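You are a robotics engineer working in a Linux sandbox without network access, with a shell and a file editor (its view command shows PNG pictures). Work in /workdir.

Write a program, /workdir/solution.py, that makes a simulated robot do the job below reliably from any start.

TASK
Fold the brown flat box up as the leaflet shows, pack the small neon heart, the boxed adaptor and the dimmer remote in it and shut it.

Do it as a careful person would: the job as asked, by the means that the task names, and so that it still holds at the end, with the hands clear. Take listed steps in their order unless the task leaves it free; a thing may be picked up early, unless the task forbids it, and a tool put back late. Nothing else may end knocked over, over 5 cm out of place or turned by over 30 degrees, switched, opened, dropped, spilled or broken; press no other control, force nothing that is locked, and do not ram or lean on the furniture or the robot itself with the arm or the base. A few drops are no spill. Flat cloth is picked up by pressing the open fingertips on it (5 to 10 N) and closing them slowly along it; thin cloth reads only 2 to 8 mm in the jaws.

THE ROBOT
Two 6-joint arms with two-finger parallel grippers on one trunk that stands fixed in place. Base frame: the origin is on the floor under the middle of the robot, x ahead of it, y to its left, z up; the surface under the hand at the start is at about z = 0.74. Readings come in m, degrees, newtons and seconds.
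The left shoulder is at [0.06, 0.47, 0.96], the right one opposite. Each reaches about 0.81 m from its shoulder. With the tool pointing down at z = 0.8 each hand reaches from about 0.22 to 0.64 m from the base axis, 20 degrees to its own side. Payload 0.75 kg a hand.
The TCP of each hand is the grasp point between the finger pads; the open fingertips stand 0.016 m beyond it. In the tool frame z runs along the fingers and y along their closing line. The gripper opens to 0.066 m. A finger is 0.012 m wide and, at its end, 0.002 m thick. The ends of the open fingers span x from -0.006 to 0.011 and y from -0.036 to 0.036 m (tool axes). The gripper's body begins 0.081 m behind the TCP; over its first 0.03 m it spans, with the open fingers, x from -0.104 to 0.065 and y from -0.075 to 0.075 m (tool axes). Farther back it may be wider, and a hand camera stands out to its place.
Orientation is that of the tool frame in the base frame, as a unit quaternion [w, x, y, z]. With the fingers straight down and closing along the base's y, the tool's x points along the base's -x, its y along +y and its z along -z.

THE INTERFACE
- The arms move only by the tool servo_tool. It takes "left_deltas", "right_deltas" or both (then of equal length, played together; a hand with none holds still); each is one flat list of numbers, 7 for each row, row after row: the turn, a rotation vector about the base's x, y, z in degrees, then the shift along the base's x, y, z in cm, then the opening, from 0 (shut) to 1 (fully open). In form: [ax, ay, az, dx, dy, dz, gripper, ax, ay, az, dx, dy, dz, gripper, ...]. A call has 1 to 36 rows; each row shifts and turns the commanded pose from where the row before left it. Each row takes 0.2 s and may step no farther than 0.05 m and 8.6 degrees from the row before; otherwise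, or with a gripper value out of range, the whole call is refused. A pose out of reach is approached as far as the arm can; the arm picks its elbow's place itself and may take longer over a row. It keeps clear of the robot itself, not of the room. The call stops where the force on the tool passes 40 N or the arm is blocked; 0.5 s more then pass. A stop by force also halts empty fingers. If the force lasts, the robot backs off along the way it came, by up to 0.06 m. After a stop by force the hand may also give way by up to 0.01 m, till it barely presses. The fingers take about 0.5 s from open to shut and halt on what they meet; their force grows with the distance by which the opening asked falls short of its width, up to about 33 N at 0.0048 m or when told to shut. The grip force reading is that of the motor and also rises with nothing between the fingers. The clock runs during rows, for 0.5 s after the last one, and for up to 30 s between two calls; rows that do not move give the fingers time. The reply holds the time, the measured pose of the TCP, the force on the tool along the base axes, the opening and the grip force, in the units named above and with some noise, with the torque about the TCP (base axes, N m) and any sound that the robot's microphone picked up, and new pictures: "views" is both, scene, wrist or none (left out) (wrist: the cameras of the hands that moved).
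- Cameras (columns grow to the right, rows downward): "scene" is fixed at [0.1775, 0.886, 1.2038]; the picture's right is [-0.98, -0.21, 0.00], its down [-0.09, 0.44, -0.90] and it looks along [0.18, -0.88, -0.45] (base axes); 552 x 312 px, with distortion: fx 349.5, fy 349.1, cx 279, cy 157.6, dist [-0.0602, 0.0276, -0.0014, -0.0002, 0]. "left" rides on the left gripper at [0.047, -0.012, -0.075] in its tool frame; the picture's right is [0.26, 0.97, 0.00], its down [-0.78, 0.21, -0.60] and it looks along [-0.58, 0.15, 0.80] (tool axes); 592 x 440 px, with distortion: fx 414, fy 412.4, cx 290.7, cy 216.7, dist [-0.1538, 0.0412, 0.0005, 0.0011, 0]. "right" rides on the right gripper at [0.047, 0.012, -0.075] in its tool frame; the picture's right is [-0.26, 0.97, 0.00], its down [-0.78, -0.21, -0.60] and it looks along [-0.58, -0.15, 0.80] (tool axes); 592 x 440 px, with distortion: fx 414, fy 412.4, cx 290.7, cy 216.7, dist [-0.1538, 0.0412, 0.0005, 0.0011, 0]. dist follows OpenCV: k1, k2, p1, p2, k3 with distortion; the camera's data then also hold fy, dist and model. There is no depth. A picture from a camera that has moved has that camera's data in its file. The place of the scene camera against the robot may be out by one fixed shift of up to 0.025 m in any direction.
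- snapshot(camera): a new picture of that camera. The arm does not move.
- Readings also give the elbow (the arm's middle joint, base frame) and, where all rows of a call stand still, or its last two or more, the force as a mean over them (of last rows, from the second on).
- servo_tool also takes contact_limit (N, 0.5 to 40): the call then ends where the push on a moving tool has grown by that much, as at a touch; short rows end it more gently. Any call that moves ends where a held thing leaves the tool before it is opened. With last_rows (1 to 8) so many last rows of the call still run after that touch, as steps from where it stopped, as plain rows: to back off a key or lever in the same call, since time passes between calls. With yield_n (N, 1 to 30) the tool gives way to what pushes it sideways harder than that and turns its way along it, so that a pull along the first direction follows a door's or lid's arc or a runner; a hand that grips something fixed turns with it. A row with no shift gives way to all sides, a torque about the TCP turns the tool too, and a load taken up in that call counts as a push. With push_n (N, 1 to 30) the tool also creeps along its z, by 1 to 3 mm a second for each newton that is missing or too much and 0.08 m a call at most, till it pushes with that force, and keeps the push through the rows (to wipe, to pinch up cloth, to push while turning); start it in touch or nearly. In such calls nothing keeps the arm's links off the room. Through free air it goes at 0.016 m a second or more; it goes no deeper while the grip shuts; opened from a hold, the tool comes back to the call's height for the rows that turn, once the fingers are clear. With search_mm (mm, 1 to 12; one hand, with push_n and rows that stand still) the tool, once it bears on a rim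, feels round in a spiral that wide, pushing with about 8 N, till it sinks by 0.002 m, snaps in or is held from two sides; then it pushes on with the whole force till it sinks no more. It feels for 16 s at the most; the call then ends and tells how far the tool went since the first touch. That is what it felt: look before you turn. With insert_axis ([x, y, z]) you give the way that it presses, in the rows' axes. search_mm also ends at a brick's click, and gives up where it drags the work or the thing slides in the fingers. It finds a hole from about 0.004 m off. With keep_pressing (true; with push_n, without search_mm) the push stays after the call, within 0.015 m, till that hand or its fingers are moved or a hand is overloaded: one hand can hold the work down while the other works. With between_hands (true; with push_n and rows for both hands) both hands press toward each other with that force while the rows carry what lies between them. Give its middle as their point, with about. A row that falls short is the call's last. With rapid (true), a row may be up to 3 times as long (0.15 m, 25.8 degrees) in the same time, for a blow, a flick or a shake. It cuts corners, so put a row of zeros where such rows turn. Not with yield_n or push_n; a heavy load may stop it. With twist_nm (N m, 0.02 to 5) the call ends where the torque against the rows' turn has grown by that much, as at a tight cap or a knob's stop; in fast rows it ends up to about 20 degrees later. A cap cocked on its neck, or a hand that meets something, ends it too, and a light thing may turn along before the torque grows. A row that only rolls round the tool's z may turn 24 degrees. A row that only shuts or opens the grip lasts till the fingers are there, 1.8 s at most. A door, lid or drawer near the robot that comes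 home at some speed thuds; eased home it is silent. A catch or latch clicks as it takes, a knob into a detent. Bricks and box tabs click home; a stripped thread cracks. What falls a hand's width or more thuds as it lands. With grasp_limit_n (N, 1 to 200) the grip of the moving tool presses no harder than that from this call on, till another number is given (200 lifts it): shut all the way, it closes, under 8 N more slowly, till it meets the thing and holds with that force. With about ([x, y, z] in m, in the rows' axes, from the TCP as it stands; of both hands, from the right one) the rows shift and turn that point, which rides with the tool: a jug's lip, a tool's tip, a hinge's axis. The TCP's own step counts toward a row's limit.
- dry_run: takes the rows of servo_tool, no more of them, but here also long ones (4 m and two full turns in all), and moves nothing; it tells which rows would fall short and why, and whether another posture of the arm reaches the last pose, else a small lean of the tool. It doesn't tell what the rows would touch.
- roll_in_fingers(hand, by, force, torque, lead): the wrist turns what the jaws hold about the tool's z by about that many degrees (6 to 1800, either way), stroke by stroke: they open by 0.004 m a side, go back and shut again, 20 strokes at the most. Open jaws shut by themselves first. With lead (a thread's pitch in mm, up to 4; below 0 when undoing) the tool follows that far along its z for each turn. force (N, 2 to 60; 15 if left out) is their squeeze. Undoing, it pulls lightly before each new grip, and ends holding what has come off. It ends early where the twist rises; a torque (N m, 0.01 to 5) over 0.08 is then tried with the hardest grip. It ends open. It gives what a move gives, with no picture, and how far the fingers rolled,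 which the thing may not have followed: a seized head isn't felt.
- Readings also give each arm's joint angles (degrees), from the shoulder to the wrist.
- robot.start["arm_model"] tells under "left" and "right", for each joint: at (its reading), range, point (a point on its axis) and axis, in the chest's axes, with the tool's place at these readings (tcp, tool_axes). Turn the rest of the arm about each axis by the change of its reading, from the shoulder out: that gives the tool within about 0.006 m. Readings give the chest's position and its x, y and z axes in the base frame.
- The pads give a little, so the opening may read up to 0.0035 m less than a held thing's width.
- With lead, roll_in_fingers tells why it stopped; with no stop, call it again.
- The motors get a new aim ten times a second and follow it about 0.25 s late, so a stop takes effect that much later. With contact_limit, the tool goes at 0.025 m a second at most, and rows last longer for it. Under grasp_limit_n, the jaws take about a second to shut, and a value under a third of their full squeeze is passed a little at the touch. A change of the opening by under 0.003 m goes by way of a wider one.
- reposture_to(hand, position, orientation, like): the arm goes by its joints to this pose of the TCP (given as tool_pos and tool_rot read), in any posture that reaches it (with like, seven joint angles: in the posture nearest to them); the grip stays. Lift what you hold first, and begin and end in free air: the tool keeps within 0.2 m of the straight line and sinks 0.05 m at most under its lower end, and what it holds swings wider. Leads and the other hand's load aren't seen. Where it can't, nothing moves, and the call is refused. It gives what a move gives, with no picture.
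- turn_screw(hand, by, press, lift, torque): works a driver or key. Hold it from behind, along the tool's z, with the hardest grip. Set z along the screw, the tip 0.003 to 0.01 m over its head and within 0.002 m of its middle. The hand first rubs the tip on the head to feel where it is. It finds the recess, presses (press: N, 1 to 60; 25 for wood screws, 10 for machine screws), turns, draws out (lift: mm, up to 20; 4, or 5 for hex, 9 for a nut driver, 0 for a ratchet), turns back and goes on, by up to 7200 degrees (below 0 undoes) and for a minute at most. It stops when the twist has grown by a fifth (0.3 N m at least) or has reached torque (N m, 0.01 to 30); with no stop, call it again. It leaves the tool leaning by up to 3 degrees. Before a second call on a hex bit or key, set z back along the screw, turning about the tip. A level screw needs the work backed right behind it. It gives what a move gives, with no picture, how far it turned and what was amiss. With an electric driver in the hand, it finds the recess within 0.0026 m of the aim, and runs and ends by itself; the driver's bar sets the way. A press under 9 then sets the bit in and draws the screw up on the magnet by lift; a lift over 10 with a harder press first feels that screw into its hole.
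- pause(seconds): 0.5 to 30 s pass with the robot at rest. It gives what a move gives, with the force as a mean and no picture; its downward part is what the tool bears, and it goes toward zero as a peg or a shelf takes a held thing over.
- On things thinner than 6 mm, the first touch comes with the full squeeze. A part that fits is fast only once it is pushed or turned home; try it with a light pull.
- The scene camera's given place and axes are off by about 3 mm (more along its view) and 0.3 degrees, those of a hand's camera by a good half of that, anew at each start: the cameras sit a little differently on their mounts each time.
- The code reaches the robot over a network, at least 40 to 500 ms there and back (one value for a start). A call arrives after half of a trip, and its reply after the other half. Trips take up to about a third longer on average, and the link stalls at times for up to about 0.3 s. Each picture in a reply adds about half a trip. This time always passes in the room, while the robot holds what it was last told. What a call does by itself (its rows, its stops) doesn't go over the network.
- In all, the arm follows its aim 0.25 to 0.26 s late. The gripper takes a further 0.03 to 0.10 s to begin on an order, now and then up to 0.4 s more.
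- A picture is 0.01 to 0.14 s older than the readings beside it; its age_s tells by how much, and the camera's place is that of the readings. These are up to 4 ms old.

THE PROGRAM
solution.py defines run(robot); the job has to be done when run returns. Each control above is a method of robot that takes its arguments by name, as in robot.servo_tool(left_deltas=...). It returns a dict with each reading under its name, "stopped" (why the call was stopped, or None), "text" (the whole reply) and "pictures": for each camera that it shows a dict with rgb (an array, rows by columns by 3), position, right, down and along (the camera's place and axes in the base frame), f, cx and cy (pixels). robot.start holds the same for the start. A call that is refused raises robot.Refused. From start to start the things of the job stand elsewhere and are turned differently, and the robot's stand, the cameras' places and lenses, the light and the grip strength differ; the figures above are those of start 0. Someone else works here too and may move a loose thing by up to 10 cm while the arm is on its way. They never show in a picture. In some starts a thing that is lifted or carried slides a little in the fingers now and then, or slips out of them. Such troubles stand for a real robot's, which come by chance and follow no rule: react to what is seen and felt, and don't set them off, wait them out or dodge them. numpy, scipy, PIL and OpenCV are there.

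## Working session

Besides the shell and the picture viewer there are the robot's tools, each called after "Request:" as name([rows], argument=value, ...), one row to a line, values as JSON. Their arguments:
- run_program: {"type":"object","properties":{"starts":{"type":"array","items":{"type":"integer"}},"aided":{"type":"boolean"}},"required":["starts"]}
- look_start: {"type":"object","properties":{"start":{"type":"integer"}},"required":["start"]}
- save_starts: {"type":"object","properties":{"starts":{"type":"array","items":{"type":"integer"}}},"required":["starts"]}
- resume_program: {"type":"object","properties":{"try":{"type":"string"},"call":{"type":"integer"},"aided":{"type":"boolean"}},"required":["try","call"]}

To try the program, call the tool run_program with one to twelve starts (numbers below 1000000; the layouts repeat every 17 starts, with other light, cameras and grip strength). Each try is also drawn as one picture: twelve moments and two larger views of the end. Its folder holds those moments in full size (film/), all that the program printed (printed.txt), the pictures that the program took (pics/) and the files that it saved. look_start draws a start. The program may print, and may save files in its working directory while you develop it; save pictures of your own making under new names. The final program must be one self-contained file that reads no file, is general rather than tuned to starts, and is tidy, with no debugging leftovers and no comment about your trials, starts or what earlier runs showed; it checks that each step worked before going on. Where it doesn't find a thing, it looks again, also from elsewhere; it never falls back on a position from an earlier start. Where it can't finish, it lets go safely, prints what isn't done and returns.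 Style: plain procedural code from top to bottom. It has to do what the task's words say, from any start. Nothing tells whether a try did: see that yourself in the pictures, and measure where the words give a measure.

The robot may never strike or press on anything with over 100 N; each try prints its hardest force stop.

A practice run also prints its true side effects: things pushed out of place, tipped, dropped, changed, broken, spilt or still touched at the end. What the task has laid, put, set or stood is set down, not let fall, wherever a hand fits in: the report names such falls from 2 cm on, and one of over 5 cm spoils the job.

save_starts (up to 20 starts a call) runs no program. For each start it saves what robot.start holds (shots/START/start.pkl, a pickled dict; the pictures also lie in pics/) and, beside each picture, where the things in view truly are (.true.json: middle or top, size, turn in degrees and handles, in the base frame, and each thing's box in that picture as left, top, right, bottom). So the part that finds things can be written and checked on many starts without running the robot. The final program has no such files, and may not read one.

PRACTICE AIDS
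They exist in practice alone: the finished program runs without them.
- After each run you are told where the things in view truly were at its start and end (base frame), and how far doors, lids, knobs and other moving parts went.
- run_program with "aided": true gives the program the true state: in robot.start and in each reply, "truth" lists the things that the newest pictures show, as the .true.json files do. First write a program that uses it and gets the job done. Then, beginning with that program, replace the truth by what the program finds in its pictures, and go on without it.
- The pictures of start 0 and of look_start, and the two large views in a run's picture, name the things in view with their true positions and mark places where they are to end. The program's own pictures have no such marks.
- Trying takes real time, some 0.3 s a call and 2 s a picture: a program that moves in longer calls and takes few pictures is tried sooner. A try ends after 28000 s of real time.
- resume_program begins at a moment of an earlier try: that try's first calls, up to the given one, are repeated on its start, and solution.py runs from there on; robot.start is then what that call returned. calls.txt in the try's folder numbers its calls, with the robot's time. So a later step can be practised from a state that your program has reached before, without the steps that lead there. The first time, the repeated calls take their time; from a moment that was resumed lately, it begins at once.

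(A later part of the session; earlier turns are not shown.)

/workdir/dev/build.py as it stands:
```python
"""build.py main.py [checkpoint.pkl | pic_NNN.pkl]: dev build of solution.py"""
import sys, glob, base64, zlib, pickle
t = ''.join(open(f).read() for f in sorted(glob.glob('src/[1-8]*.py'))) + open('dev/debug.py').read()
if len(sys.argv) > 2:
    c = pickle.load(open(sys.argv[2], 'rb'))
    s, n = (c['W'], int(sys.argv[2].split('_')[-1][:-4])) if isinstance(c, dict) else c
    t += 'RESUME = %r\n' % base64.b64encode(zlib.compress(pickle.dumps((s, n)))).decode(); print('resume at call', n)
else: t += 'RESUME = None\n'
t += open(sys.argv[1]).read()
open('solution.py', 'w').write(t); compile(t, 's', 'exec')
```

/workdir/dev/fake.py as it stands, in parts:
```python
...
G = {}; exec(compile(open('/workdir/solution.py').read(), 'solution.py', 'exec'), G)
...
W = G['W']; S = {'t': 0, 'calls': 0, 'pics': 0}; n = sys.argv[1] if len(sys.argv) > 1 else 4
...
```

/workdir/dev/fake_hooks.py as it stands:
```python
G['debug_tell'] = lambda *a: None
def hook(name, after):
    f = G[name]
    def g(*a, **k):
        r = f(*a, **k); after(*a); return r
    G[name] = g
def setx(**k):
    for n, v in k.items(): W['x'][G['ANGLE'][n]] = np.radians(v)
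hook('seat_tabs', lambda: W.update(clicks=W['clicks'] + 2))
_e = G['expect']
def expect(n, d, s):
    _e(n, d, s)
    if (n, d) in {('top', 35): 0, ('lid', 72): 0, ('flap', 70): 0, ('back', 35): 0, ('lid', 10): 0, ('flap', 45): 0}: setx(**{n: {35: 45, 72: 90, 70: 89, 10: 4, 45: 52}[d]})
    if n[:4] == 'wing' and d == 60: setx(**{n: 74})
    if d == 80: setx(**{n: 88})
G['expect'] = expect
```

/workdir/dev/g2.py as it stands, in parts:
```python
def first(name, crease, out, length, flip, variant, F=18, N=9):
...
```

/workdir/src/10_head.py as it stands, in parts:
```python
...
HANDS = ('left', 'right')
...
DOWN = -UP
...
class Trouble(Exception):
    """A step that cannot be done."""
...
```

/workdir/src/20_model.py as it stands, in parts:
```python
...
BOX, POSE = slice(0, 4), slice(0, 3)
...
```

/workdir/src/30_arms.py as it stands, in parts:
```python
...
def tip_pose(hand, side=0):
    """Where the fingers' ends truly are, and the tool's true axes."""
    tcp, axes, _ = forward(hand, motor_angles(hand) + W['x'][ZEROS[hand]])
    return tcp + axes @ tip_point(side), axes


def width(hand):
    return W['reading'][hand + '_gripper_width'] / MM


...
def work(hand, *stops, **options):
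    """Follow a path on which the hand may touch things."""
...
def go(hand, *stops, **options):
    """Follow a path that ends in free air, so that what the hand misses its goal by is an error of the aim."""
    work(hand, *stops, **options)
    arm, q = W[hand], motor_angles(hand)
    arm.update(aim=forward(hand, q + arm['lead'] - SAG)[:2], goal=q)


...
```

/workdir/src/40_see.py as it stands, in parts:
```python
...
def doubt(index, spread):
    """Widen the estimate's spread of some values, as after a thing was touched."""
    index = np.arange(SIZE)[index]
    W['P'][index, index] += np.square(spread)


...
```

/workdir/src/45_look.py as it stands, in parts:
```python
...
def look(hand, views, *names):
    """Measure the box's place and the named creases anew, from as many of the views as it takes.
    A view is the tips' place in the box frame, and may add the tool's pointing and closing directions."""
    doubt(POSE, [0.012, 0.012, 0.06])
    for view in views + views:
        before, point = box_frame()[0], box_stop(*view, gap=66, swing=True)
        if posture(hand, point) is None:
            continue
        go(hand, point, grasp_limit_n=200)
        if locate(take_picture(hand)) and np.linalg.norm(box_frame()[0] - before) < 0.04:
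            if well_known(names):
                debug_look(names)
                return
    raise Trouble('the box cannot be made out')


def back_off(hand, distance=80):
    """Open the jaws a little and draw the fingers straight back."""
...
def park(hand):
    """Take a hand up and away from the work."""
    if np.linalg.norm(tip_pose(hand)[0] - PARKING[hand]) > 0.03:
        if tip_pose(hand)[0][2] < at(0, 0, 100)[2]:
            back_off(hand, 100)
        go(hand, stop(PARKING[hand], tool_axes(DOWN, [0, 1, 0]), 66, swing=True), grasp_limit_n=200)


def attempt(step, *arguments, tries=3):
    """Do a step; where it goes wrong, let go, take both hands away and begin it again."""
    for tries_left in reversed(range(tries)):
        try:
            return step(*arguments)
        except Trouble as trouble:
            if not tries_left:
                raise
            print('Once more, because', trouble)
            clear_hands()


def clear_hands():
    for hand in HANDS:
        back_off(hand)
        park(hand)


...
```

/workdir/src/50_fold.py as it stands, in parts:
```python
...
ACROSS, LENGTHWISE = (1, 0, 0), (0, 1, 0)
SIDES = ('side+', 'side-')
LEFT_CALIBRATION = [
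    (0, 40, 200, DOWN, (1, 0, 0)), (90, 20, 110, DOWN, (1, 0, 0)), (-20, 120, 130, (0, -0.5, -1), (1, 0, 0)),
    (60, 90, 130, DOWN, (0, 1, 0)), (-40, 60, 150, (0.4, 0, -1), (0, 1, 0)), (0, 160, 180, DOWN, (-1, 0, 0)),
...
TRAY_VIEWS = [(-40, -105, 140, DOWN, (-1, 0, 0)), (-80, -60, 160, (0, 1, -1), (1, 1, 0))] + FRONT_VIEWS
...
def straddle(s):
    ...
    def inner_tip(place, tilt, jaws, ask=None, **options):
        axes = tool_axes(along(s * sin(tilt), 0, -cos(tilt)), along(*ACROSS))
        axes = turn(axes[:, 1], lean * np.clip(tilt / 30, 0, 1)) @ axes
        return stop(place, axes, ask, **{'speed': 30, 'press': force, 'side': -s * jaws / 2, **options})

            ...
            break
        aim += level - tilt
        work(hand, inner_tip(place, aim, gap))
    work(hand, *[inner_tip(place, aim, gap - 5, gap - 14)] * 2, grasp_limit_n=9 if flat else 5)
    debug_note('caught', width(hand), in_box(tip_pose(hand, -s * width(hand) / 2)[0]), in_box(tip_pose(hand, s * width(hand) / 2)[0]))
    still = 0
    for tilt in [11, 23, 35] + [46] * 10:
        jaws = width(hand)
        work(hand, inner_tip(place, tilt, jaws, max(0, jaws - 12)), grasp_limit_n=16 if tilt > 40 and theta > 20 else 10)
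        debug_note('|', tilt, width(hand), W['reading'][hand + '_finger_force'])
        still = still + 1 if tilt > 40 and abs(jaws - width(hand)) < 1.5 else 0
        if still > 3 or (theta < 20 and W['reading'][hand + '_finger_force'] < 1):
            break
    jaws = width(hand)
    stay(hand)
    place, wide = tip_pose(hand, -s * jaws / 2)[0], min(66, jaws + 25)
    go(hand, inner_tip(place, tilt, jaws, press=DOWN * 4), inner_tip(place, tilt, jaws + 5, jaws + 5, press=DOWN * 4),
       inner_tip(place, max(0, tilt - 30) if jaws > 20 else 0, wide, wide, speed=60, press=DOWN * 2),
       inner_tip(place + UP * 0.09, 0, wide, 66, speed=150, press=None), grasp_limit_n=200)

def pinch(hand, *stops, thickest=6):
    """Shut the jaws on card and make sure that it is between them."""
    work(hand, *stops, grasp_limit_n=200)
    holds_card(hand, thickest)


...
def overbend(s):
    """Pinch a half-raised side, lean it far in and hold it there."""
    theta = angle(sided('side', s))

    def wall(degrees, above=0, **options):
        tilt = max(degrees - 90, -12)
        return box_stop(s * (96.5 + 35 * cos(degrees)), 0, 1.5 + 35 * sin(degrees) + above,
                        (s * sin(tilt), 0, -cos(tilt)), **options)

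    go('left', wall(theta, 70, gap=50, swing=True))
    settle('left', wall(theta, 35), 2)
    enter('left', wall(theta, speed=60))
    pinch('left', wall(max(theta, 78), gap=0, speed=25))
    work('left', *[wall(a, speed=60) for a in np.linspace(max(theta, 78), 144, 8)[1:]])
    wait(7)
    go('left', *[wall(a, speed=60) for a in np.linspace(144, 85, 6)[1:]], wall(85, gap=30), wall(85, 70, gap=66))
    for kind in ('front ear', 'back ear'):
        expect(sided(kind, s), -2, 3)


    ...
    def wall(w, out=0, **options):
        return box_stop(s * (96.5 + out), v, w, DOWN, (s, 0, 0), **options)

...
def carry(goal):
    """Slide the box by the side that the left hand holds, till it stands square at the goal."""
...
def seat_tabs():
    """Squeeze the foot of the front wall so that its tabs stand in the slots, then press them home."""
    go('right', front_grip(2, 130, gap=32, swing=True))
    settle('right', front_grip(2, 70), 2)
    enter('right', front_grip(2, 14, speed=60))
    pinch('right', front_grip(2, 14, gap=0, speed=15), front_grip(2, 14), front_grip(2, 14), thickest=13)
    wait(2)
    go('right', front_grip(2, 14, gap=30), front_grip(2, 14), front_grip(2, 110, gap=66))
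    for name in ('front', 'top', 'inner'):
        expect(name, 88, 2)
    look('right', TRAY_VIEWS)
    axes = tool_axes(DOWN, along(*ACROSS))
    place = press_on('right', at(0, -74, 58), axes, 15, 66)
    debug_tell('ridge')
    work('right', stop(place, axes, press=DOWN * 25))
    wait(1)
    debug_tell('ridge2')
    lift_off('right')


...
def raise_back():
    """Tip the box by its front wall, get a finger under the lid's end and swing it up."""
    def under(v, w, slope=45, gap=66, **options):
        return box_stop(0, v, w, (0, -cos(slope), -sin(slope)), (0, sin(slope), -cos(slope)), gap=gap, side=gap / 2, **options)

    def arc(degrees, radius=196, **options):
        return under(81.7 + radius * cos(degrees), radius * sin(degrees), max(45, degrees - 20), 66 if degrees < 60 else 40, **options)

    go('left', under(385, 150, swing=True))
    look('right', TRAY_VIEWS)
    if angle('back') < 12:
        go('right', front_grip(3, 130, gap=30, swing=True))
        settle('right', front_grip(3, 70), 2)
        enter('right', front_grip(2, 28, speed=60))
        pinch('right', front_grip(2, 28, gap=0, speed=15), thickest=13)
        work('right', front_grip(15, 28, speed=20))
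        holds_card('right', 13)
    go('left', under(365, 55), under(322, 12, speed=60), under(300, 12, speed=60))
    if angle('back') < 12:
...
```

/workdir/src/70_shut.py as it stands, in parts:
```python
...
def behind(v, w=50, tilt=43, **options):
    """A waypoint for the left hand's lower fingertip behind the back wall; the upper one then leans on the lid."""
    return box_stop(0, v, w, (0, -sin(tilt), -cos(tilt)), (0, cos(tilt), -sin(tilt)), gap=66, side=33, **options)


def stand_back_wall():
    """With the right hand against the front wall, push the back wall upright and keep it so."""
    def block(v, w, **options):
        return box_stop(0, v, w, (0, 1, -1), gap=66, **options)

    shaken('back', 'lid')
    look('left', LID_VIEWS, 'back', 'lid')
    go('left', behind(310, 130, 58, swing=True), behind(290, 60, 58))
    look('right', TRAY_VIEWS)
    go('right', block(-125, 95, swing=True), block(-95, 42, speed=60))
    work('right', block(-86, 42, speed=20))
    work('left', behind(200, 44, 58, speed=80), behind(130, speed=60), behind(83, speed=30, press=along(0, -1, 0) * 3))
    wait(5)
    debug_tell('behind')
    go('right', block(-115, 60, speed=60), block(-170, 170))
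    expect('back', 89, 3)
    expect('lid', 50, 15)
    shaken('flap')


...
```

```bash
cd /workdir; python3 - <<'E'
import re
def sub(f,a,b,n=1):
    t=open(f).read(); assert t.count(a)>=1,(f,a); 
    if n==1: assert t.count(a)==1,(f,a,t.count(a))
    open(f,'w').write(t.replace(a,b))
L='src/45_look.py';F='src/50_fold.py';S='src/70_shut.py'
sub(L,"""    doubt(POSE, [0.012, 0.012, 0.06])
    for view in views + views:""","""    make_way_for(hand)
    doubt(POSE, [0.012, 0.012, 0.06])
    for view in views + views:""")
sub(L,'''def attempt(step''','''def make_way_for(hand):
    """Park the other hand unless it holds or presses something."""
    other = HANDS[hand == 'left']
    if W[other]['grip'] > 0 and not W[other]['press'].any():
        park(other)


def attempt(step''')
sub(L,"""    for hand in HANDS:
        back_off(hand)
        park(hand)
""","""    \"\"\"Let go and park both hands; where one is in the other's way, the other goes first.\"\"\"
    waiting = sorted(HANDS, key=lambda hand: -tip_pose(hand)[0][2])
    for _ in range(5):
        hand = waiting.pop(0)
        try:
            back_off(hand)
            park(hand)
        except Trouble:
            waiting.append(hand)
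        if not waiting:
            return
    raise Trouble('the hands cannot be taken away')
""")
sub(F,"""        work(hand, inner_tip(place, tilt, jaws, max(0, jaws - 12)), grasp_limit_n=16 if tilt > 40 and theta > 20 else 10)
""","""        work(hand, inner_tip(place, tilt, jaws, max(0, jaws - 12), press=force if jaws > 32 else DOWN * 5),
             grasp_limit_n=16 if tilt > 40 and theta > 20 else 10)
""")
sub(F,"""        if still > 3 or (theta < 20""","""        if still > 3 or width(hand) < 6 or (theta < 20""")
sub(F,"""    pinch('left', wall(max(theta, 78), gap=0, speed=25))
""","""    pinch('left', wall(max(theta, 78), gap=0, speed=25))
    carry(FIRST_PLACE)
""")
sub(F,"""SIDES = ('side+', 'side-')
""","""SIDES = ('side+', 'side-')
FIRST_PLACE = (0.395, 0.23)
""")
sub(F,"""    go('left', under(385, 150, swing=True))
    look('right', TRAY_VIEWS)
""","""    look('right', TRAY_VIEWS)
    go('left', under(385, 150, swing=True))
""")
sub(S,"""    go('left', behind(310, 130, 58, swing=True), behind(290, 60, 58))
    look('right', TRAY_VIEWS)
""","""    look('right', TRAY_VIEWS)
    go('left', behind(310, 130, 58, swing=True), behind(290, 60, 58))
""")
E
cat >> dev/fake_hooks.py <<'E'
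HANDPTS = np.array([(x, y, z) for x, y, z in [(0.005, s * g, 0.016 - d) for s in (-1, 1) for d, g in ((0, .034), (.03, .04), (.06, .05))] +
    [(x, y, z) for x in (-.104, -.05, 0, .065) for y in (-.075, 0, .075) for z in (-.081, -.11) if x > -.06 or y == 0]])
def clearance(h, q):
    p, A, _ = G['forward'](h, q); pts = p + HANDPTS @ A.T; best = (pts[:, 2].min() - 0.74, 'table')
    for name, (M, s) in G['panel_frames'](W['x']).items():
        n, l = G['FACES'][name]; d = (((pts - s) @ M) @ n.T - l).max(1).min(); best = min(best, (d, name))
    return best
_sw = G['swinging']
def swinging(h, q, point, least):
    path = _sw(h, q, point, least); qs = [a + (b - a) * t for a, b in zip([q] + path, path) for t in (0.33, 0.66, 1)]
    c = min(clearance(h, k) for k in qs)
    if c[0] < 0.022: G['log']('   SWING %s close to %s %.0f mm in' % (h, c[1], c[0] * 1000), [f.name for f in traceback.extract_stack()[-7:-3]], G['in_box'](point['place']))
    return path
G['swinging'] = swinging
E
python3 dev/build.py dev/k2.py; python3 dev/fake.py 5 | grep -v '^L' | cut -c1-200
```

```text
== 0 0 t0
>> find
== 1 21 t27
>> sides
== 2 138 t212
>> ears
== 3 171 t291
>> front
== 4 199 t357
>> lock
== 5 237 t433
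>> back ears
== 6 271 t515
>> back
== 7 292 t564
>> wings
   SWING left close to flap 21 mm in ['run', 'attempt', 'fold_wing', 'bend_wing'] [142.8 256.3 195.4]
   SWING left close to flap 21 mm in ['attempt', 'fold_wing', 'bend_wing', 'go'] [142.8 256.3 195.4]
== 8 337 t683
>> pack
== 9 337 t683
>> shut
== 10 372 t766
>> end
fake {'t': 766.3000000000003, 'calls': 296, 'pics': 56}
```

Request:
run_program(starts=[4,5,13], aided=true)

```text
start 4: the program ran to its end; ended at 634 s after 347 calls; force stops 2, the hardest at 42 N; side effects: none; picture: runs/055_start4/film.png
truly, at the start (base frame, m): brown flat box middle [0.391, 0.135, 0.741], turned -10.0 degrees; small neon heart middle [0.578, -0.184, 0.749], turned 95.0 degrees; brown flat box inside top [0.391, 0.137, 0.743], turned -10.0 degrees; boxed adaptor middle [0.445, -0.15, 0.752], turned -106.0 degrees; dimmer remote middle [0.322, -0.143, 0.748], turned -102.0 degrees; slotted deck middle [0.475, -0.35, 0.773], turned -90.0 degrees; brown flat box left side middle [0.27, 0.156, 0.741], turned to 0.0 degrees (shut 90.0, open 0.0); pink light bar middle [0.34, -0.355, 0.749], turned -90.0 degrees; deck rest middle [0.475, -0.35, 0.75], turned -90.0 degrees; brown flat box left front ear middle [0.252, 0.05, 0.741], turned to -0.0 degrees (shut 90.0, open 0.0); brown flat box front wall middle [0.373, 0.028, 0.741], turned to -0.0 degrees (shut 90.0, open 0.0); green light bar middle [0.295, -0.355, 0.749], turned -90.0 degrees; brown flat box wall top middle [0.368, -0.001, 0.741], turned to -0.0 degrees (shut 90.0, open 0.0); brown flat box left back ear middle [0.288, 0.262, 0.741], turned to 0.0 degrees (shut 90.0, open 0.0); brown flat box back wall middle [0.409, 0.242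, 0.741], turned to -0.0 degrees (shut 90.0, open 0.0); blue light bar middle [0.25, -0.355, 0.749], turned -90.0 degrees
truly, at the end (base frame, m): brown flat box middle [0.344, 0.072, 0.742], turned -1.0 degrees; small neon heart middle [0.578, -0.184, 0.749], turned 95.0 degrees; brown flat box inside top [0.344, 0.073, 0.743], turned -1.0 degrees; boxed adaptor middle [0.445, -0.15, 0.752], turned -106.0 degrees; dimmer remote middle [0.322, -0.143, 0.748], turned -102.0 degrees; brown flat box wall top middle [0.343, -0.007, 0.794], turned to 92.1 degrees (shut 90.0, open 0.0); brown flat box left front ear middle [0.275, -0.005, 0.768], turned to 89.6 degrees (shut 90.0, open 0.0); brown flat box front wall middle [0.343, -0.01, 0.768], turned to 89.5 degrees (shut 90.0, open 0.0); brown flat box inner wall middle [0.343, -0.003, 0.768], turned to 87.1 degrees (shut 90.0, open 0.0); brown flat box right front ear middle [0.41, -0.008, 0.768], turned to 89.6 degrees (shut 90.0, open 0.0); brown flat box left side middle [0.248, 0.074, 0.768], turned to 89.7 degrees (shut 90.0, open 0.0); brown flat box right side middle [0.441, 0.07, 0.768], turned to 89.4 degrees (shut 90.0, open 0.0); brown flat box lid flap middle [0.351, 0.381, 0.742], turned to 0.0 degrees (shut 90.0, open 0.0); brown flat box left back ear middle [0.25, 0.181, 0.768], turned to -0.7 degrees (shut 90.0, open 0.0); brown flat box back wall middle [0.347, 0.18, 0.742], turned to -0.2 degrees (shut 90.0, open 0.0); brown flat box right back ear middle [0.444, 0.177, 0.768], turned to -0.8 degrees (shut 90.0, open 0.0)
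truly, parts that move: brown flat box left side turns from 90 (shut) to 0 (open) degrees: 0 at the start, 0 to 142.9 on the way, 89.7 at the end; brown flat box left front ear turns from 90 (shut) to 0 (open) degrees: -0 at the start, -14.2 to 146.8 on the way, 89.6 at the end; brown flat box front wall turns from 90 (shut) to 0 (open) degrees: -0 at the start, -1.7 to 91.2 on the way, 89.5 at the end; brown flat box wall top turns from 90 (shut) to 0 (open) degrees: -0 at the start, -0.1 to 97.1 on the way, 92.1 at the end; brown flat box left back ear turns from 90 (shut) to 0 (open) degrees: 0 at the start, -14.4 to 0.6 on the way, -0.7 at the end; brown flat box back wall turns from 90 (shut) to 0 (open) degrees: -0 at the start, -1.4 to 0.5 on the way, -0.2 at the end; brown flat box right side turns from 90 (shut) to 0 (open) degrees: 0 at the start, 0 to 140.9 on the way, 89.4 at the end; brown flat box right back ear turns from 90 (shut) to 0 (open) degrees: 0 at the start, -10.1 to 0.3 on the way, -0.8 at the end
Once more, because the left hand was stopped (out of reach)
Once more, because the right hand was stopped (stopped in row 2 (right hand): the force on the tool passed its limit at 42 N (the readings are from after the stop); the commanded pose is now the measured one)
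Once more, because the tabs have not clicked home
gave up the tabs have not clicked home

start 5: the program ran to its end; ended at 614 s after 337 calls; force stops 1, the hardest at 45 N; side effects: order box inner is still touched; order box left side is still touched; picture: runs/055_start5/film.png
truly, at the start (base frame, m): brown flat box middle [0.328, 0.222, 0.741], turned -36.0 degrees; small neon heart middle [0.538, 0.046, 0.749], turned 112.0 degrees; brown flat box inside top [0.329, 0.223, 0.743], turned -36.0 degrees; boxed adaptor middle [0.353, -0.083, 0.752], turned -92.0 degrees; dimmer remote middle [0.247, -0.056, 0.748], turned -119.0 degrees; brown flat box lid middle [0.453, 0.392, 0.741], turned to 0.0 degrees (shut 90.0, open 0.0); brown flat box right front ear middle [0.365, 0.062, 0.741], turned to -0.0 degrees (shut 90.0, open 0.0); brown flat box back wall middle [0.392, 0.309, 0.741], turned to -0.0 degrees (shut 90.0, open 0.0); brown flat box left lid wing middle [0.364, 0.461, 0.741], turned to 0.0 degrees (shut 90.0, open 0.0); brown flat box lid flap middle [0.511, 0.472, 0.741], turned to 0.0 degrees (shut 90.0, open 0.0); brown flat box right lid wing middle [0.545, 0.329, 0.741], turned to 0.0 degrees (shut 90.0, open 0.0); brown flat box left back ear middle [0.292, 0.381, 0.741], turned to 0.0 degrees (shut 90.0, open 0.0); brown flat box inner wall middle [0.23, 0.086, 0.741], turned to -0.0 degrees (shut 90.0, open 0.0); brown flat box right back ear middle [0.491, 0.236, 0.741], turned to 0.0 degrees (shut 90.0, open 0.0); brown flat box wall top middle [0.247, 0.11, 0.741], turned to -0.0 degrees (shut 90.0, open 0.0); brown flat box front wall middle [0.265, 0.134, 0.741], turned to -0.0 degrees (shut 90.0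, open 0.0)
truly, at the end (base frame, m): brown flat box middle [0.348, 0.083, 0.742], turned 3.0 degrees; small neon heart middle [0.538, 0.046, 0.749], turned 112.0 degrees; brown flat box inside top [0.348, 0.085, 0.743], turned 3.0 degrees; boxed adaptor middle [0.354, -0.115, 0.752], turned -90.0 degrees; dimmer remote middle [0.242, -0.103, 0.748], turned -117.0 degrees; brown flat box inner wall middle [0.354, -0.017, 0.785], turned to 39.5 degrees (shut 90.0, open 0.0); brown flat box wall top middle [0.355, -0.042, 0.771], turned to 86.1 degrees (shut 90.0, open 0.0); brown flat box left side middle [0.252, 0.077, 0.769], turned to 91.1 degrees (shut 90.0, open 0.0); brown flat box front wall middle [0.354, -0.021, 0.755], turned to 30.6 degrees (shut 90.0, open 0.0); brown flat box left front ear middle [0.286, 0.0, 0.767], turned to 87.0 degrees (shut 90.0, open 0.0); brown flat box right front ear middle [0.419, 0.008, 0.767], turned to 87.1 degrees (shut 90.0, open 0.0); brown flat box back wall middle [0.341, 0.191, 0.742], turned to -0.5 degrees (shut 90.0, open 0.0); brown flat box right side middle [0.444, 0.089, 0.769], turned to 91.1 degrees (shut 90.0, open 0.0); brown flat box left lid wing middle [0.223, 0.291, 0.742], turned to 0.3 degrees (shut 90.0, open 0.0); brown flat box lid middle [0.335, 0.294, 0.742], turned to 0.1 degrees (shut 90.0, open 0.0); brown flat box right back ear middle [0.438, 0.196, 0.769], turned to -0.8 degrees (shut 90.0, open 0.0)
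truly, parts that move: brown flat box lid turns from 90 (shut) to 0 (open) degrees: 0 at the start, -0.1 to 0.2 on the way, 0.1 at the end; brown flat box right front ear turns from 90 (shut) to 0 (open) degrees: -0 at the start, -11.6 to 145.1 on the way, 87.1 at the end; brown flat box back wall turns from 90 (shut) to 0 (open) degrees: -0 at the start, -1.5 to 0.3 on the way, -0.5 at the end; brown flat box left lid wing turns from 90 (shut) to 0 (open) degrees: 0 at the start, 0 to 0.4 on the way, 0.3 at the end; brown flat box lid flap turns from 90 (shut) to 0 (open) degrees: 0 at the start, 0 to 0.1 on the way, 0.1 at the end; brown flat box right lid wing turns from 90 (shut) to 0 (open) degrees: 0 at the start, 0 to 0.4 on the way, 0.4 at the end; brown flat box left back ear turns from 90 (shut) to 0 (open) degrees: 0 at the start, -13.4 to 0.3 on the way, -0.7 at the end; brown flat box inner wall turns from 90 (shut) to 0 (open) degrees: -0 at the start, -0 to 109.4 on the way, 39.5 at the end
Once more, because the left hand was stopped (out of reach)
Once more, because the tabs have not clicked home
Once more, because the right hand was stopped (stopped in row 8 (right hand): the force on the tool passed its limit at 45 N (the readings are from after the stop); the commanded pose is now the measured one)
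gave up the right hand does not hold the card

start 13: the program ran to its end; ended at 663 s after 325 calls; force stops 1, the hardest at 44 N; side effects: order box inner is still touched; order box left side is still touched; picture: runs/055_start13/film.png
truly, at the start (base frame, m): brown flat box middle [0.342, 0.164, 0.741], turned 30.0 degrees; small neon heart middle [0.461, -0.099, 0.749], turned 152.0 degrees; brown flat box inside top [0.341, 0.165, 0.743], turned 30.0 degrees; boxed adaptor middle [0.319, -0.18, 0.752], turned 162.0 degrees; dimmer remote middle [0.351, -0.082, 0.748], turned 113.0 degrees; brown flat box left front ear middle [0.29, 0.009, 0.741], turned to -0.0 degrees (shut 90.0, open 0.0); brown flat box left side middle [0.236, 0.101, 0.741], turned to 0.0 degrees (shut 90.0, open 0.0); brown flat box back wall middle [0.288, 0.257, 0.741], turned to -0.0 degrees (shut 90.0, open 0.0); brown flat box front wall middle [0.397, 0.07, 0.741], turned to -0.0 degrees (shut 90.0, open 0.0); brown flat box inner wall middle [0.427, 0.019, 0.741], turned to -0.0 degrees (shut 90.0, open 0.0); brown flat box left back ear middle [0.182, 0.194, 0.741], turned to 0.0 degrees (shut 90.0, open 0.0); brown flat box wall top middle [0.412, 0.044, 0.741], turned to -0.0 degrees (shut 90.0, open 0.0); brown flat box right side middle [0.449, 0.226, 0.741], turned to 0.0 degrees (shut 90.0, open 0.0); brown flat box right back ear middle [0.394, 0.318, 0.741], turned to 0.0 degrees (shut 90.0, open 0.0); brown flat box right front ear middle [0.503, 0.133, 0.741], turned to -0.0 degrees (shut 90.0, open 0.0); brown flat box lid middle [0.236, 0.346, 0.741], turned to 0.0 degrees (shut 90.0, open 0.0)
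truly, at the end (base frame, m): brown flat box middle [0.343, 0.096, 0.742], turned 1.0 degrees; small neon heart middle [0.467, -0.116, 0.749], turned 154.0 degrees; brown flat box inside top [0.343, 0.097, 0.743], turned 1.0 degrees; boxed adaptor middle [0.319, -0.18, 0.752], turned 162.0 degrees; dimmer remote middle [0.359, -0.131, 0.748], turned 103.0 degrees; brown flat box inner wall middle [0.346, 0.003, 0.789], turned to 28.1 degrees (shut 90.0, open 0.0); brown flat box wall top middle [0.346, -0.024, 0.778], turned to 92.2 degrees (shut 90.0, open 0.0); brown flat box front wall middle [0.346, -0.006, 0.759], turned to 40.3 degrees (shut 90.0, open 0.0); brown flat box left side middle [0.247, 0.093, 0.769], turned to 90.9 degrees (shut 90.0, open 0.0); brown flat box left front ear middle [0.279, 0.014, 0.768], turned to 87.5 degrees (shut 90.0, open 0.0); brown flat box right front ear middle [0.412, 0.018, 0.768], turned to 87.5 degrees (shut 90.0, open 0.0); brown flat box back wall middle [0.341, 0.204, 0.742], turned to -0.6 degrees (shut 90.0, open 0.0); brown flat box right side middle [0.439, 0.098, 0.769], turned to 90.9 degrees (shut 90.0, open 0.0); brown flat box left lid wing middle [0.226, 0.307, 0.742], turned to 0.1 degrees (shut 90.0, open 0.0); brown flat box lid middle [0.338, 0.307, 0.742], turned to -0.0 degrees (shut 90.0, open 0.0); brown flat box right back ear middle [0.437, 0.205, 0.769], turned to -0.8 degrees (shut 90.0, open 0.0)
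truly, parts that move: brown flat box left front ear turns from 90 (shut) to 0 (open) degrees: -0 at the start, -12.8 to 147.8 on the way, 87.5 at the end; brown flat box left side turns from 90 (shut) to 0 (open) degrees: 0 at the start, 0 to 142.3 on the way, 90.9 at the end; brown flat box back wall turns from 90 (shut) to 0 (open) degrees: -0 at the start, -1.5 to 1.8 on the way, -0.6 at the end; brown flat box front wall turns from 90 (shut) to 0 (open) degrees: -0 at the start, -3.1 to 90.5 on the way, 40.3 at the end; brown flat box inner wall turns from 90 (shut) to 0 (open) degrees: -0 at the start, -0 to 86.7 on the way, 28.1 at the end; brown flat box left back ear turns from 90 (shut) to 0 (open) degrees: 0 at the start, -13 to 13.1 on the way, 0.4 at the end; brown flat box wall top turns from 90 (shut) to 0 (open) degrees: -0 at the start, -0.1 to 98.9 on the way, 92.2 at the end; brown flat box right side turns from 90 (shut) to 0 (open) degrees: 0 at the start, 0 to 141.7 on the way, 90.9 at the end
Once more, because the left hand was stopped (out of reach)
Once more, because the right hand does not hold the card
Once more, because the right hand was stopped (stopped in row 8 (right hand): the force on the tool passed its limit at 44 N (the readings are from after the stop); the commanded pose is now the measured one)
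gave up the right hand does not hold the card
```

```bash
cd /workdir; for s in 4 5 13; do echo "--- $s"; sed -n '/>> ears/,$p' runs/055_start$s/log.txt | cut -c1-200 | sed 's/(the readings are.*//; s/approached as far as the arm can//' ; done
```

```text
--- 4
>> ears
L174 t276 (0.357 0.223 -1) e(5 -5 -1) l108:0.99
    jaws 2.0 jaws 2.0
L194 t324 (0.357 0.221 -1) e(5 -4 -0) l122:1.00
    jaws 2.0 jaws 2.0
== 3 207 t356
>> front
L212 t366 (0.354 0.221 0) e(6 -3 0) l102:0.99
    jaws 2.0 jaws 2.0
T223 front held (0.35, 0.226, 0.741, 2.0, 0) front=90 fre+=93 fre-=90 inner=26 side+=89 side-=90 top=91
L228 t405 (0.350 0.217 -0) e(2 -4 -0) front=53/51 top=64/49 inner=0/22 r147:0.96
    jaws 2.0
#232 t414 l [-94.1 -37.4  21.7] e[ 1.9 90.  -0.3] F[-2.  3.  0.] w2.0 N31 left hand out of reach, : row 4 (row 4: the arm would meet the other arm; short by 0.007 m and
!!232 Once more, because the left hand was stopped (out of reach)
    jaws 2.0
L245 t441 (0.352 0.055 0) e(3 -0 -1) top=64/49 inner=0/22 l103:0.97
    jaws 2.0
L252 t459 (0.349 0.086 -1) e(3 -1 -1) top=64/49 inner=0/22 l78:0.97
== 4 252 t459
>> lock
L255 t465 (0.348 0.080 -1) e(2 -7 -1) front=53/50 top=64/49 inner=0/22 r150:0.98
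L258 t470 (0.349 0.086 -1) e(3 -1 -1) top=64/49 inner=0/22 l74:0.96
    jaws 2.0
L263 t482 (0.346 0.080 -1) e(1 -6 -1) top=64/49 inner=0/22 r145:0.99
T266 b (0.346, 0.086, 0.742, 0.0, 0) front=83 fre+=91 fre-=89 inner=39 side+=90 side-=90 top=80
T268 d (0.344, 0.081, 0.742, -2.0, 0) front=89 fre+=90 fre-=90 inner=63 side+=90 side-=90 top=97
T270 f (0.344, 0.08, 0.742, -2.0, 0) front=89 fre+=90 fre-=90 inner=100 side+=89 side-=90 top=72
    jaws 13.9
T274 rolled (0.346, 0.082, 0.742, -1.0, 0) front=90 fre+=90 fre-=90 inner=100 side+=89 side-=90 top=79
L277 t506 (0.354 0.080 -1) e(8 -2 -0) front=89/90 inner=80/100 side+=82/89 r242:0.84
#282 t516 r [-11.1 -81.3  12.8] e[-1.1 -2.6 -1.3] F[ 2. -0.  5.] w8.3 N31 heard: click, click
    jaws 8.3
L286 t524 (0.348 0.076 -2) e(3 -2 -1) top=88/80 inner=88/99 side+=82/89 r237:0.81
T292 ridge (0.345, 0.078, 0.742, -1.0, 0) front=90 fre+=90 fre-=90 inner=89 side+=89 side-=90 top=90
#293 t537 r [  0.6 -73.5  54.4] e[-0.2  0.3 -1.4] F[-1. -2.  3.] w66.0 N0  stopped in row 2 (right hand): the force on the tool passed its limit at 42 N 
!!293 Once more, because the right hand was stopped (stopped in row 2 (right hand): the force on the tool passed its limit at 42 N 
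L301 t548 (0.342 0.076 -2) e(-3 -2 -1) front=87/90 side+=82/89 r87:0.98
    jaws 8.3
L309 t564 (0.352 0.074 -1) e(7 -1 -0) side+=82/89 r254:0.84
T314 ridge (0.345, 0.075, 0.742, -1.0, 0) front=90 fre+=90 fre-=90 inner=88 side+=89 side-=90 top=91
T317 ridge2 (0.345, 0.075, 0.742, -1.0, 0) front=90 fre+=90 fre-=90 inner=87 side+=89 side-=90 top=92
L320 t585 (0.347 0.073 -2) e(2 -2 -1) front=87/90 side+=83/89 r213:0.78
!!320 Once more, because the tabs have not clicked home
L328 t597 (0.342 0.072 -2) e(-3 -3 -1) front=87/90 side+=83/89 r87:0.98
    jaws 8.3
L336 t612 (0.352 0.070 -2) e(8 -2 -1) side+=83/89 r247:0.85
T341 ridge (0.344, 0.072, 0.742, -1.0, 0) front=90 fre+=90 fre-=90 inner=88 side+=89 side-=90 top=91
T344 ridge2 (0.344, 0.072, 0.742, -1.0, 0) front=90 fre+=90 fre-=90 inner=87 side+=89 side-=90 top=92
L347 t634 (0.347 0.070 -2) e(3 -2 -1) front=87/90 side+=83/89 r200:0.80
!!347 gave up the tabs have not clicked home
--- 5
>> ears
L167 t265 (0.367 0.231 -0) e(6 2 -0) l108:0.99
    jaws 2.0 jaws 2.3
L186 t312 (0.365 0.230 1) e(6 2 1) l125:1.00
    jaws 2.0 jaws 2.0
== 3 201 t346
>> front
L206 t356 (0.363 0.228 0) e(5 2 0) l121:0.98
    jaws 2.0 jaws 2.0
T217 front held (0.358, 0.234, 0.741, 1.0, 0) front=91 fre+=100 fre-=102 inner=12 side+=89 side-=90 top=83
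L222 t394 (0.361 0.231 -0) e(4 2 -0) front=51/51 top=47/44 r164:1.00
    jaws 2.0
#226 t403 l [-101.2  -61.2   23.7] e[ 6.6 81.5  0.4] F[-1.  3.  1.] w2.0 N33 left hand out of reach, : row 6 (row 6: the arm would meet the other arm; short by 0.011 m 
!!226 Once more, because the left hand was stopped (out of reach)
    jaws 2.0
L241 t432 (0.352 0.030 1) e(8 4 1) l112:0.85 l119:0.98
    jaws 2.0
L248 t450 (0.350 0.085 -0) e(7 2 1) l106:0.91
== 4 248 t450
>> lock
L251 t456 (0.347 0.083 -1) e(4 0 0) front=51/51 r118:0.97
L254 t462 (0.349 0.084 -0) e(6 1 1) l104:0.88
    jaws 2.0
L259 t473 (0.347 0.082 -0) e(5 1 1) r116:0.97
T262 b (0.343, 0.082, 0.742, -1.0, 0) front=90 fre+=94 fre-=90 inner=13 side+=90 side-=90 top=94
T264 d (0.342, 0.078, 0.742, -2.0, 0) front=90 fre+=91 fre-=90 inner=57 side+=90 side-=90 top=98
T266 f (0.342, 0.079, 0.742, -1.0, 0) front=90 fre+=90 fre-=90 inner=109 side+=89 side-=90 top=71
    jaws 8.6
T270 rolled (0.343, 0.079, 0.742, -1.0, 0) front=90 fre+=90 fre-=90 inner=108 side+=89 side-=90 top=70
L273 t496 (0.349 0.079 -1) e(6 0 -0) front=88/90 top=80/70 inner=80/108 side+=83/89 r253:0.81
    jaws 8.2
L282 t513 (0.348 0.075 -1) e(6 0 0) front=89/52 top=88/52 inner=88/62 r251:0.72
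T288 ridge (0.342, 0.075, 0.741, -1.0, 0) front=55 fre+=91 fre-=92 inner=70 side+=90 side-=90 top=50
T291 ridge2 (0.342, 0.075, 0.741, -1.0, 0) front=57 fre+=93 fre-=95 inner=79 side+=90 side-=90 top=42
L294 t535 (0.347 0.073 -1) e(6 -0 0) front=52/52 top=88/48 inner=88/63 r219:0.81
!!294 Once more, because the tabs have not clicked home
L302 t547 (0.345 0.072 -1) e(4 -1 0) front=52/52 top=88/48 inner=88/63 r93:0.80
L305 t553 (0.346 0.068 -1) e(5 -5 -0) top=88/48 inner=88/63 l85:0.87
    jaws 2.0
L310 t564 (0.344 0.071 -0) e(4 -1 1) top=88/48 inner=88/63 r95:0.81
T313 b (0.341, 0.073, 0.742, 0.0, 0) front=56 fre+=94 fre-=90 inner=54 side+=90 side-=90 top=65
#314 t573 r [ -3.  -70.7  52.1] e[ 2.   1.3 27.6] F[-1.  0.  2.] w50.7 N0  stopped in row 8 (right hand): the force on the tool passed its limit at 45 N 
!!314 Once more, because the right hand was stopped (stopped in row 8 (right hand): the force on the tool passed its limit at 45 N 
L322 t586 (0.347 0.074 1) e(4 -2 1) front=52/50 top=60/54 inner=46/55 r139:0.98
L325 t592 (0.348 0.075 1) e(5 -1 1) top=59/54 inner=48/55 l114:0.83
    jaws 2.0
L330 t604 (0.348 0.073 1) e(5 -3 0) top=59/54 inner=47/55 r133:1.00
T333 b (0.346, 0.078, 0.742, 2.0, 0) front=50 fre+=88 fre-=87 inner=55 side+=90 side-=90 top=65
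T335 d (0.347, 0.083, 0.742, 3.0, 0) front=45 fre+=88 fre-=88 inner=31 side+=91 side-=91 top=88
T337 f (0.348, 0.083, 0.742, 3.0, 0) front=31 fre+=87 fre-=87 inner=40 side+=91 side-=91 top=86
    jaws 17.9
!!337 gave up the right hand does not hold the card
--- 13
>> ears
L177 t314 (0.365 0.235 1) e(2 -1 -0) l106:0.99
    jaws 1.9 jaws 2.2
L197 t367 (0.365 0.234 1) e(3 -3 0) l125:1.00
    jaws 1.9 jaws 1.9
== 3 211 t404
>> front
L216 t414 (0.361 0.232 2) e(2 -2 1) l110:0.99
    jaws 1.9 jaws 1.9
T227 front held (0.353, 0.242, 0.741, 3.0, 0) front=90 fre+=94 fre-=90 inner=13 side+=92 side-=90 top=99
L234 t460 (0.354 0.236 1) e(3 1 0) front=51/51 top=58/57 r139:0.99 r171:0.98
    jaws 1.9
#238 t471 l [ -95.9 -110.6   19.8] e[ 6.4 34.   0.2] F[-2.  7. 11.] w1.9 N28 left hand out of reach, : row 10 (row 10: the arm would meet the other arm; short by 0.009 
!!238 Once more, because the left hand was stopped (out of reach)
    jaws 1.9
L255 t508 (0.370 0.000 14) e(3 -3 -0) l96:0.44 l106:0.95 l124:0.97
    jaws 1.9
L262 t528 (0.345 0.084 -1) e(2 -4 -0) l98:0.95
== 4 262 t528
>> lock
L265 t534 (0.343 0.085 -1) e(-0 -3 -0) front=51/50 r143:1.00
L268 t541 (0.345 0.084 -1) e(2 -4 -0) l84:0.96
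    jaws 1.9
L273 t553 (0.343 0.084 -1) e(2 -3 -0) side-=85/90 r146:0.99
T276 b (0.342, 0.087, 0.742, -1.0, 0) front=90 fre+=95 fre-=90 inner=12 side+=92 side-=90 top=97
T278 d (0.341, 0.084, 0.742, -3.0, 0) front=90 fre+=91 fre-=90 inner=60 side+=91 side-=90 top=98
T280 f (0.34, 0.08, 0.742, -3.0, 0) front=89 fre+=90 fre-=90 inner=74 side+=91 side-=90 top=89
    jaws 20.2
!!280 Once more, because the right hand does not hold the card
L290 t585 (0.340 0.085 -1) e(0 -3 0) front=53/51 top=49/58 inner=55/48 r137:1.00
L293 t592 (0.341 0.085 -1) e(1 -3 0) top=51/58 inner=53/48 l124:0.98
    jaws 1.9
L298 t605 (0.341 0.083 -1) e(3 -3 -0) top=52/57 r143:0.99
T301 b (0.339, 0.086, 0.742, -1.0, 0) front=52 fre+=91 fre-=87 inner=41 side+=89 side-=90 top=76
#302 t615 r [ -0.9 -74.6  51.8] e[ 4.1 -2.6 27.4] F[ 0. -2.  6.] w40.0 N0  stopped in row 8 (right hand): the force on the tool passed its limit at 44 N 
!!302 Once more, because the right hand was stopped (stopped in row 8 (right hand): the force on the tool passed its limit at 44 N 
L310 t630 (0.341 0.088 -0) e(0 -2 1) front=48/46 top=47/57 inner=54/45 r95:0.98
L313 t636 (0.343 0.089 -1) e(2 -1 0) top=48/57 inner=54/45 l87:0.93
    jaws 1.9
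L318 t649 (0.340 0.086 -0) e(0 -3 1) top=47/57 inner=54/45 r95:0.98
T321 b (0.341, 0.09, 0.742, 0.0, 0) front=48 fre+=91 fre-=88 inner=47 side+=89 side-=90 top=73
T323 d (0.343, 0.095, 0.742, 1.0, 0) front=44 fre+=90 fre-=88 inner=29 side+=90 side-=91 top=90
T325 f (0.343, 0.096, 0.742, 1.0, 0) front=40 fre+=87 fre-=87 inner=28 side+=91 side-=91 top=92
    jaws 30.1
!!325 gave up the right hand does not hold the card
```

```bash
cd /workdir; grep -E '^#(26[0-9]|27[0-9]|28[0-9]) ' runs/055_start5/moves.txt | cut -c1-90; echo; grep -E '^#(289|29[0-3]|31[2-6]) ' runs/055_start4/moves.txt | cut -c1-90
```

```text
#260 t476 r [  -5.3 -177.5   76.3] e[-0.3 -3.4 -1.2] F[-3. -3.  1.] w49.9 N0 
#261 t480 r [ -4.  -69.4  43.7] e[ 1.  -5.5 -6.6] F[-3. -6.  6.] w49.9 N0 
#263 t482 r [ -7.7 -76.2  17.4] e[-2.7 -4.2 -7.1] F[1. 3. 4.] w32.4 N1 
#265 t484 r [ -6.7 -80.6  18.5] e[-1.7 -2.6 -3.5] F[ 4.  6. -0.] w8.6 N33 
#268 t488 r [ -6.  -98.6 126.4] e[-1.   0.4 -2.5] F[ 2.  5. -0.] w65.9 N0 
#269 t490 l [-92.8  45.9 130.5] e[ 1.3 -0.4  0.8] F[-0. -1. -2.] w29.6 N0 
#271 t493 l [-20.1 340.  245.6] e[-1.5  1.7  5.2] F[3. 0. 1.] w65.9 N0 
#272 t496 r [ -37.8 -106.5  141.6] e[ 2.2 -1.5  1.6] F[ 3.  7. -1.] w65.9 N0 
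#274 t500 r [-12.5 -81.  127.8] e[-2.5  1.8 -2.2] F[-3. -3.  1.] w32.0 N0 
#275 t501 r [ -9.8 -83.3  71.3] e[ 0.2 -2.7  1.2] F[0. 1. 1.] w32.0 N0 
#276 t502 r [ -9.5 -79.4  69.8] e[ 0.5  1.3 -0.3] F[-3. -5. -0.] w32.0 N0 
#277 t504 r [ -9.7 -82.4  12.9] e[ 0.3 -3.8 -1.2] F[1. 1. 1.] w32.0 N0 
#278 t505 r [-10.  -83.   12.4] e[ 0.  -4.3 -1.7] F[ 1. -2.  5.] w8.2 N33 
#280 t510 r [-10.1 -82.9 110. ] e[-0.1 -0.8 -0.1] F[ 0. -1. -2.] w65.9 N0 
#281 t513 r [ -39.3 -105.3  140. ] e[ 0.7 -0.3  0. ] F[ 3.  5. -1.] w65.9 N0 
#283 t519 r [ -1.1 -73.2 156.4] e[-1.1  0.8 -1.6] F[-4. -7. -2.] w65.9 N0 
#284 t520 r [ -1.7 -77.1  76.7] e[-1.7 -3.1  0.7] F[1. 1. 1.] w65.9 N0 
#285 t521 r [  0.5 -75.7  76. ] e[ 0.5 -1.7  0. ] F[-2. -5.  1.] w65.9 N0 
#286 t523 r [  0.6 -69.9  59.7] e[0.6 4.1 4.7] F[-1. -0.  5.] w65.9 N0 
#287 t524 r [  0.3 -69.1  54.5] e[-0.2  0.8 -5.2] F[ 1.  2. 19.] w65.9 N0 
#289 t525 r [  0.6 -69.   54. ] e[ 0.   0.9 -5.7] F[ 5.  8. 34.] w65.9 N0 

#289 t532 r [ -0.1 -73.3  77.9] e[-0.1  0.7  1.9] F[-2. -4.  1.] w66.0 N0 
#290 t534 r [  0.7 -73.8  55.9] e[0.7 0.2 0.9] F[1. 1. 6.] w66.0 N0 
#291 t535 r [  0.7 -73.5  54.4] e[-0.   0.3 -1.4] F[-1. -2. 21.] w66.0 N0 
#293 t537 r [  0.6 -73.5  54.4] e[-0.2  0.3 -1.4] F[-1. -2.  3.] w66.0 N0  stopped in row 
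#312 t573 r [ -1.2 -75.2  54.6] e[-1.2 -1.1 -0.4] F[1. 1. 5.] w66.0 N0 
#313 t574 r [ -1.2 -74.9  54.3] e[-0.   0.3 -0.3] F[ 2.  2. 26.] w65.7 N0 
#315 t576 r [ -1.3 -75.8  54.1] e[-0.1 -0.6 -0.5] F[ 1.  1. 38.] w65.7 N0 
```

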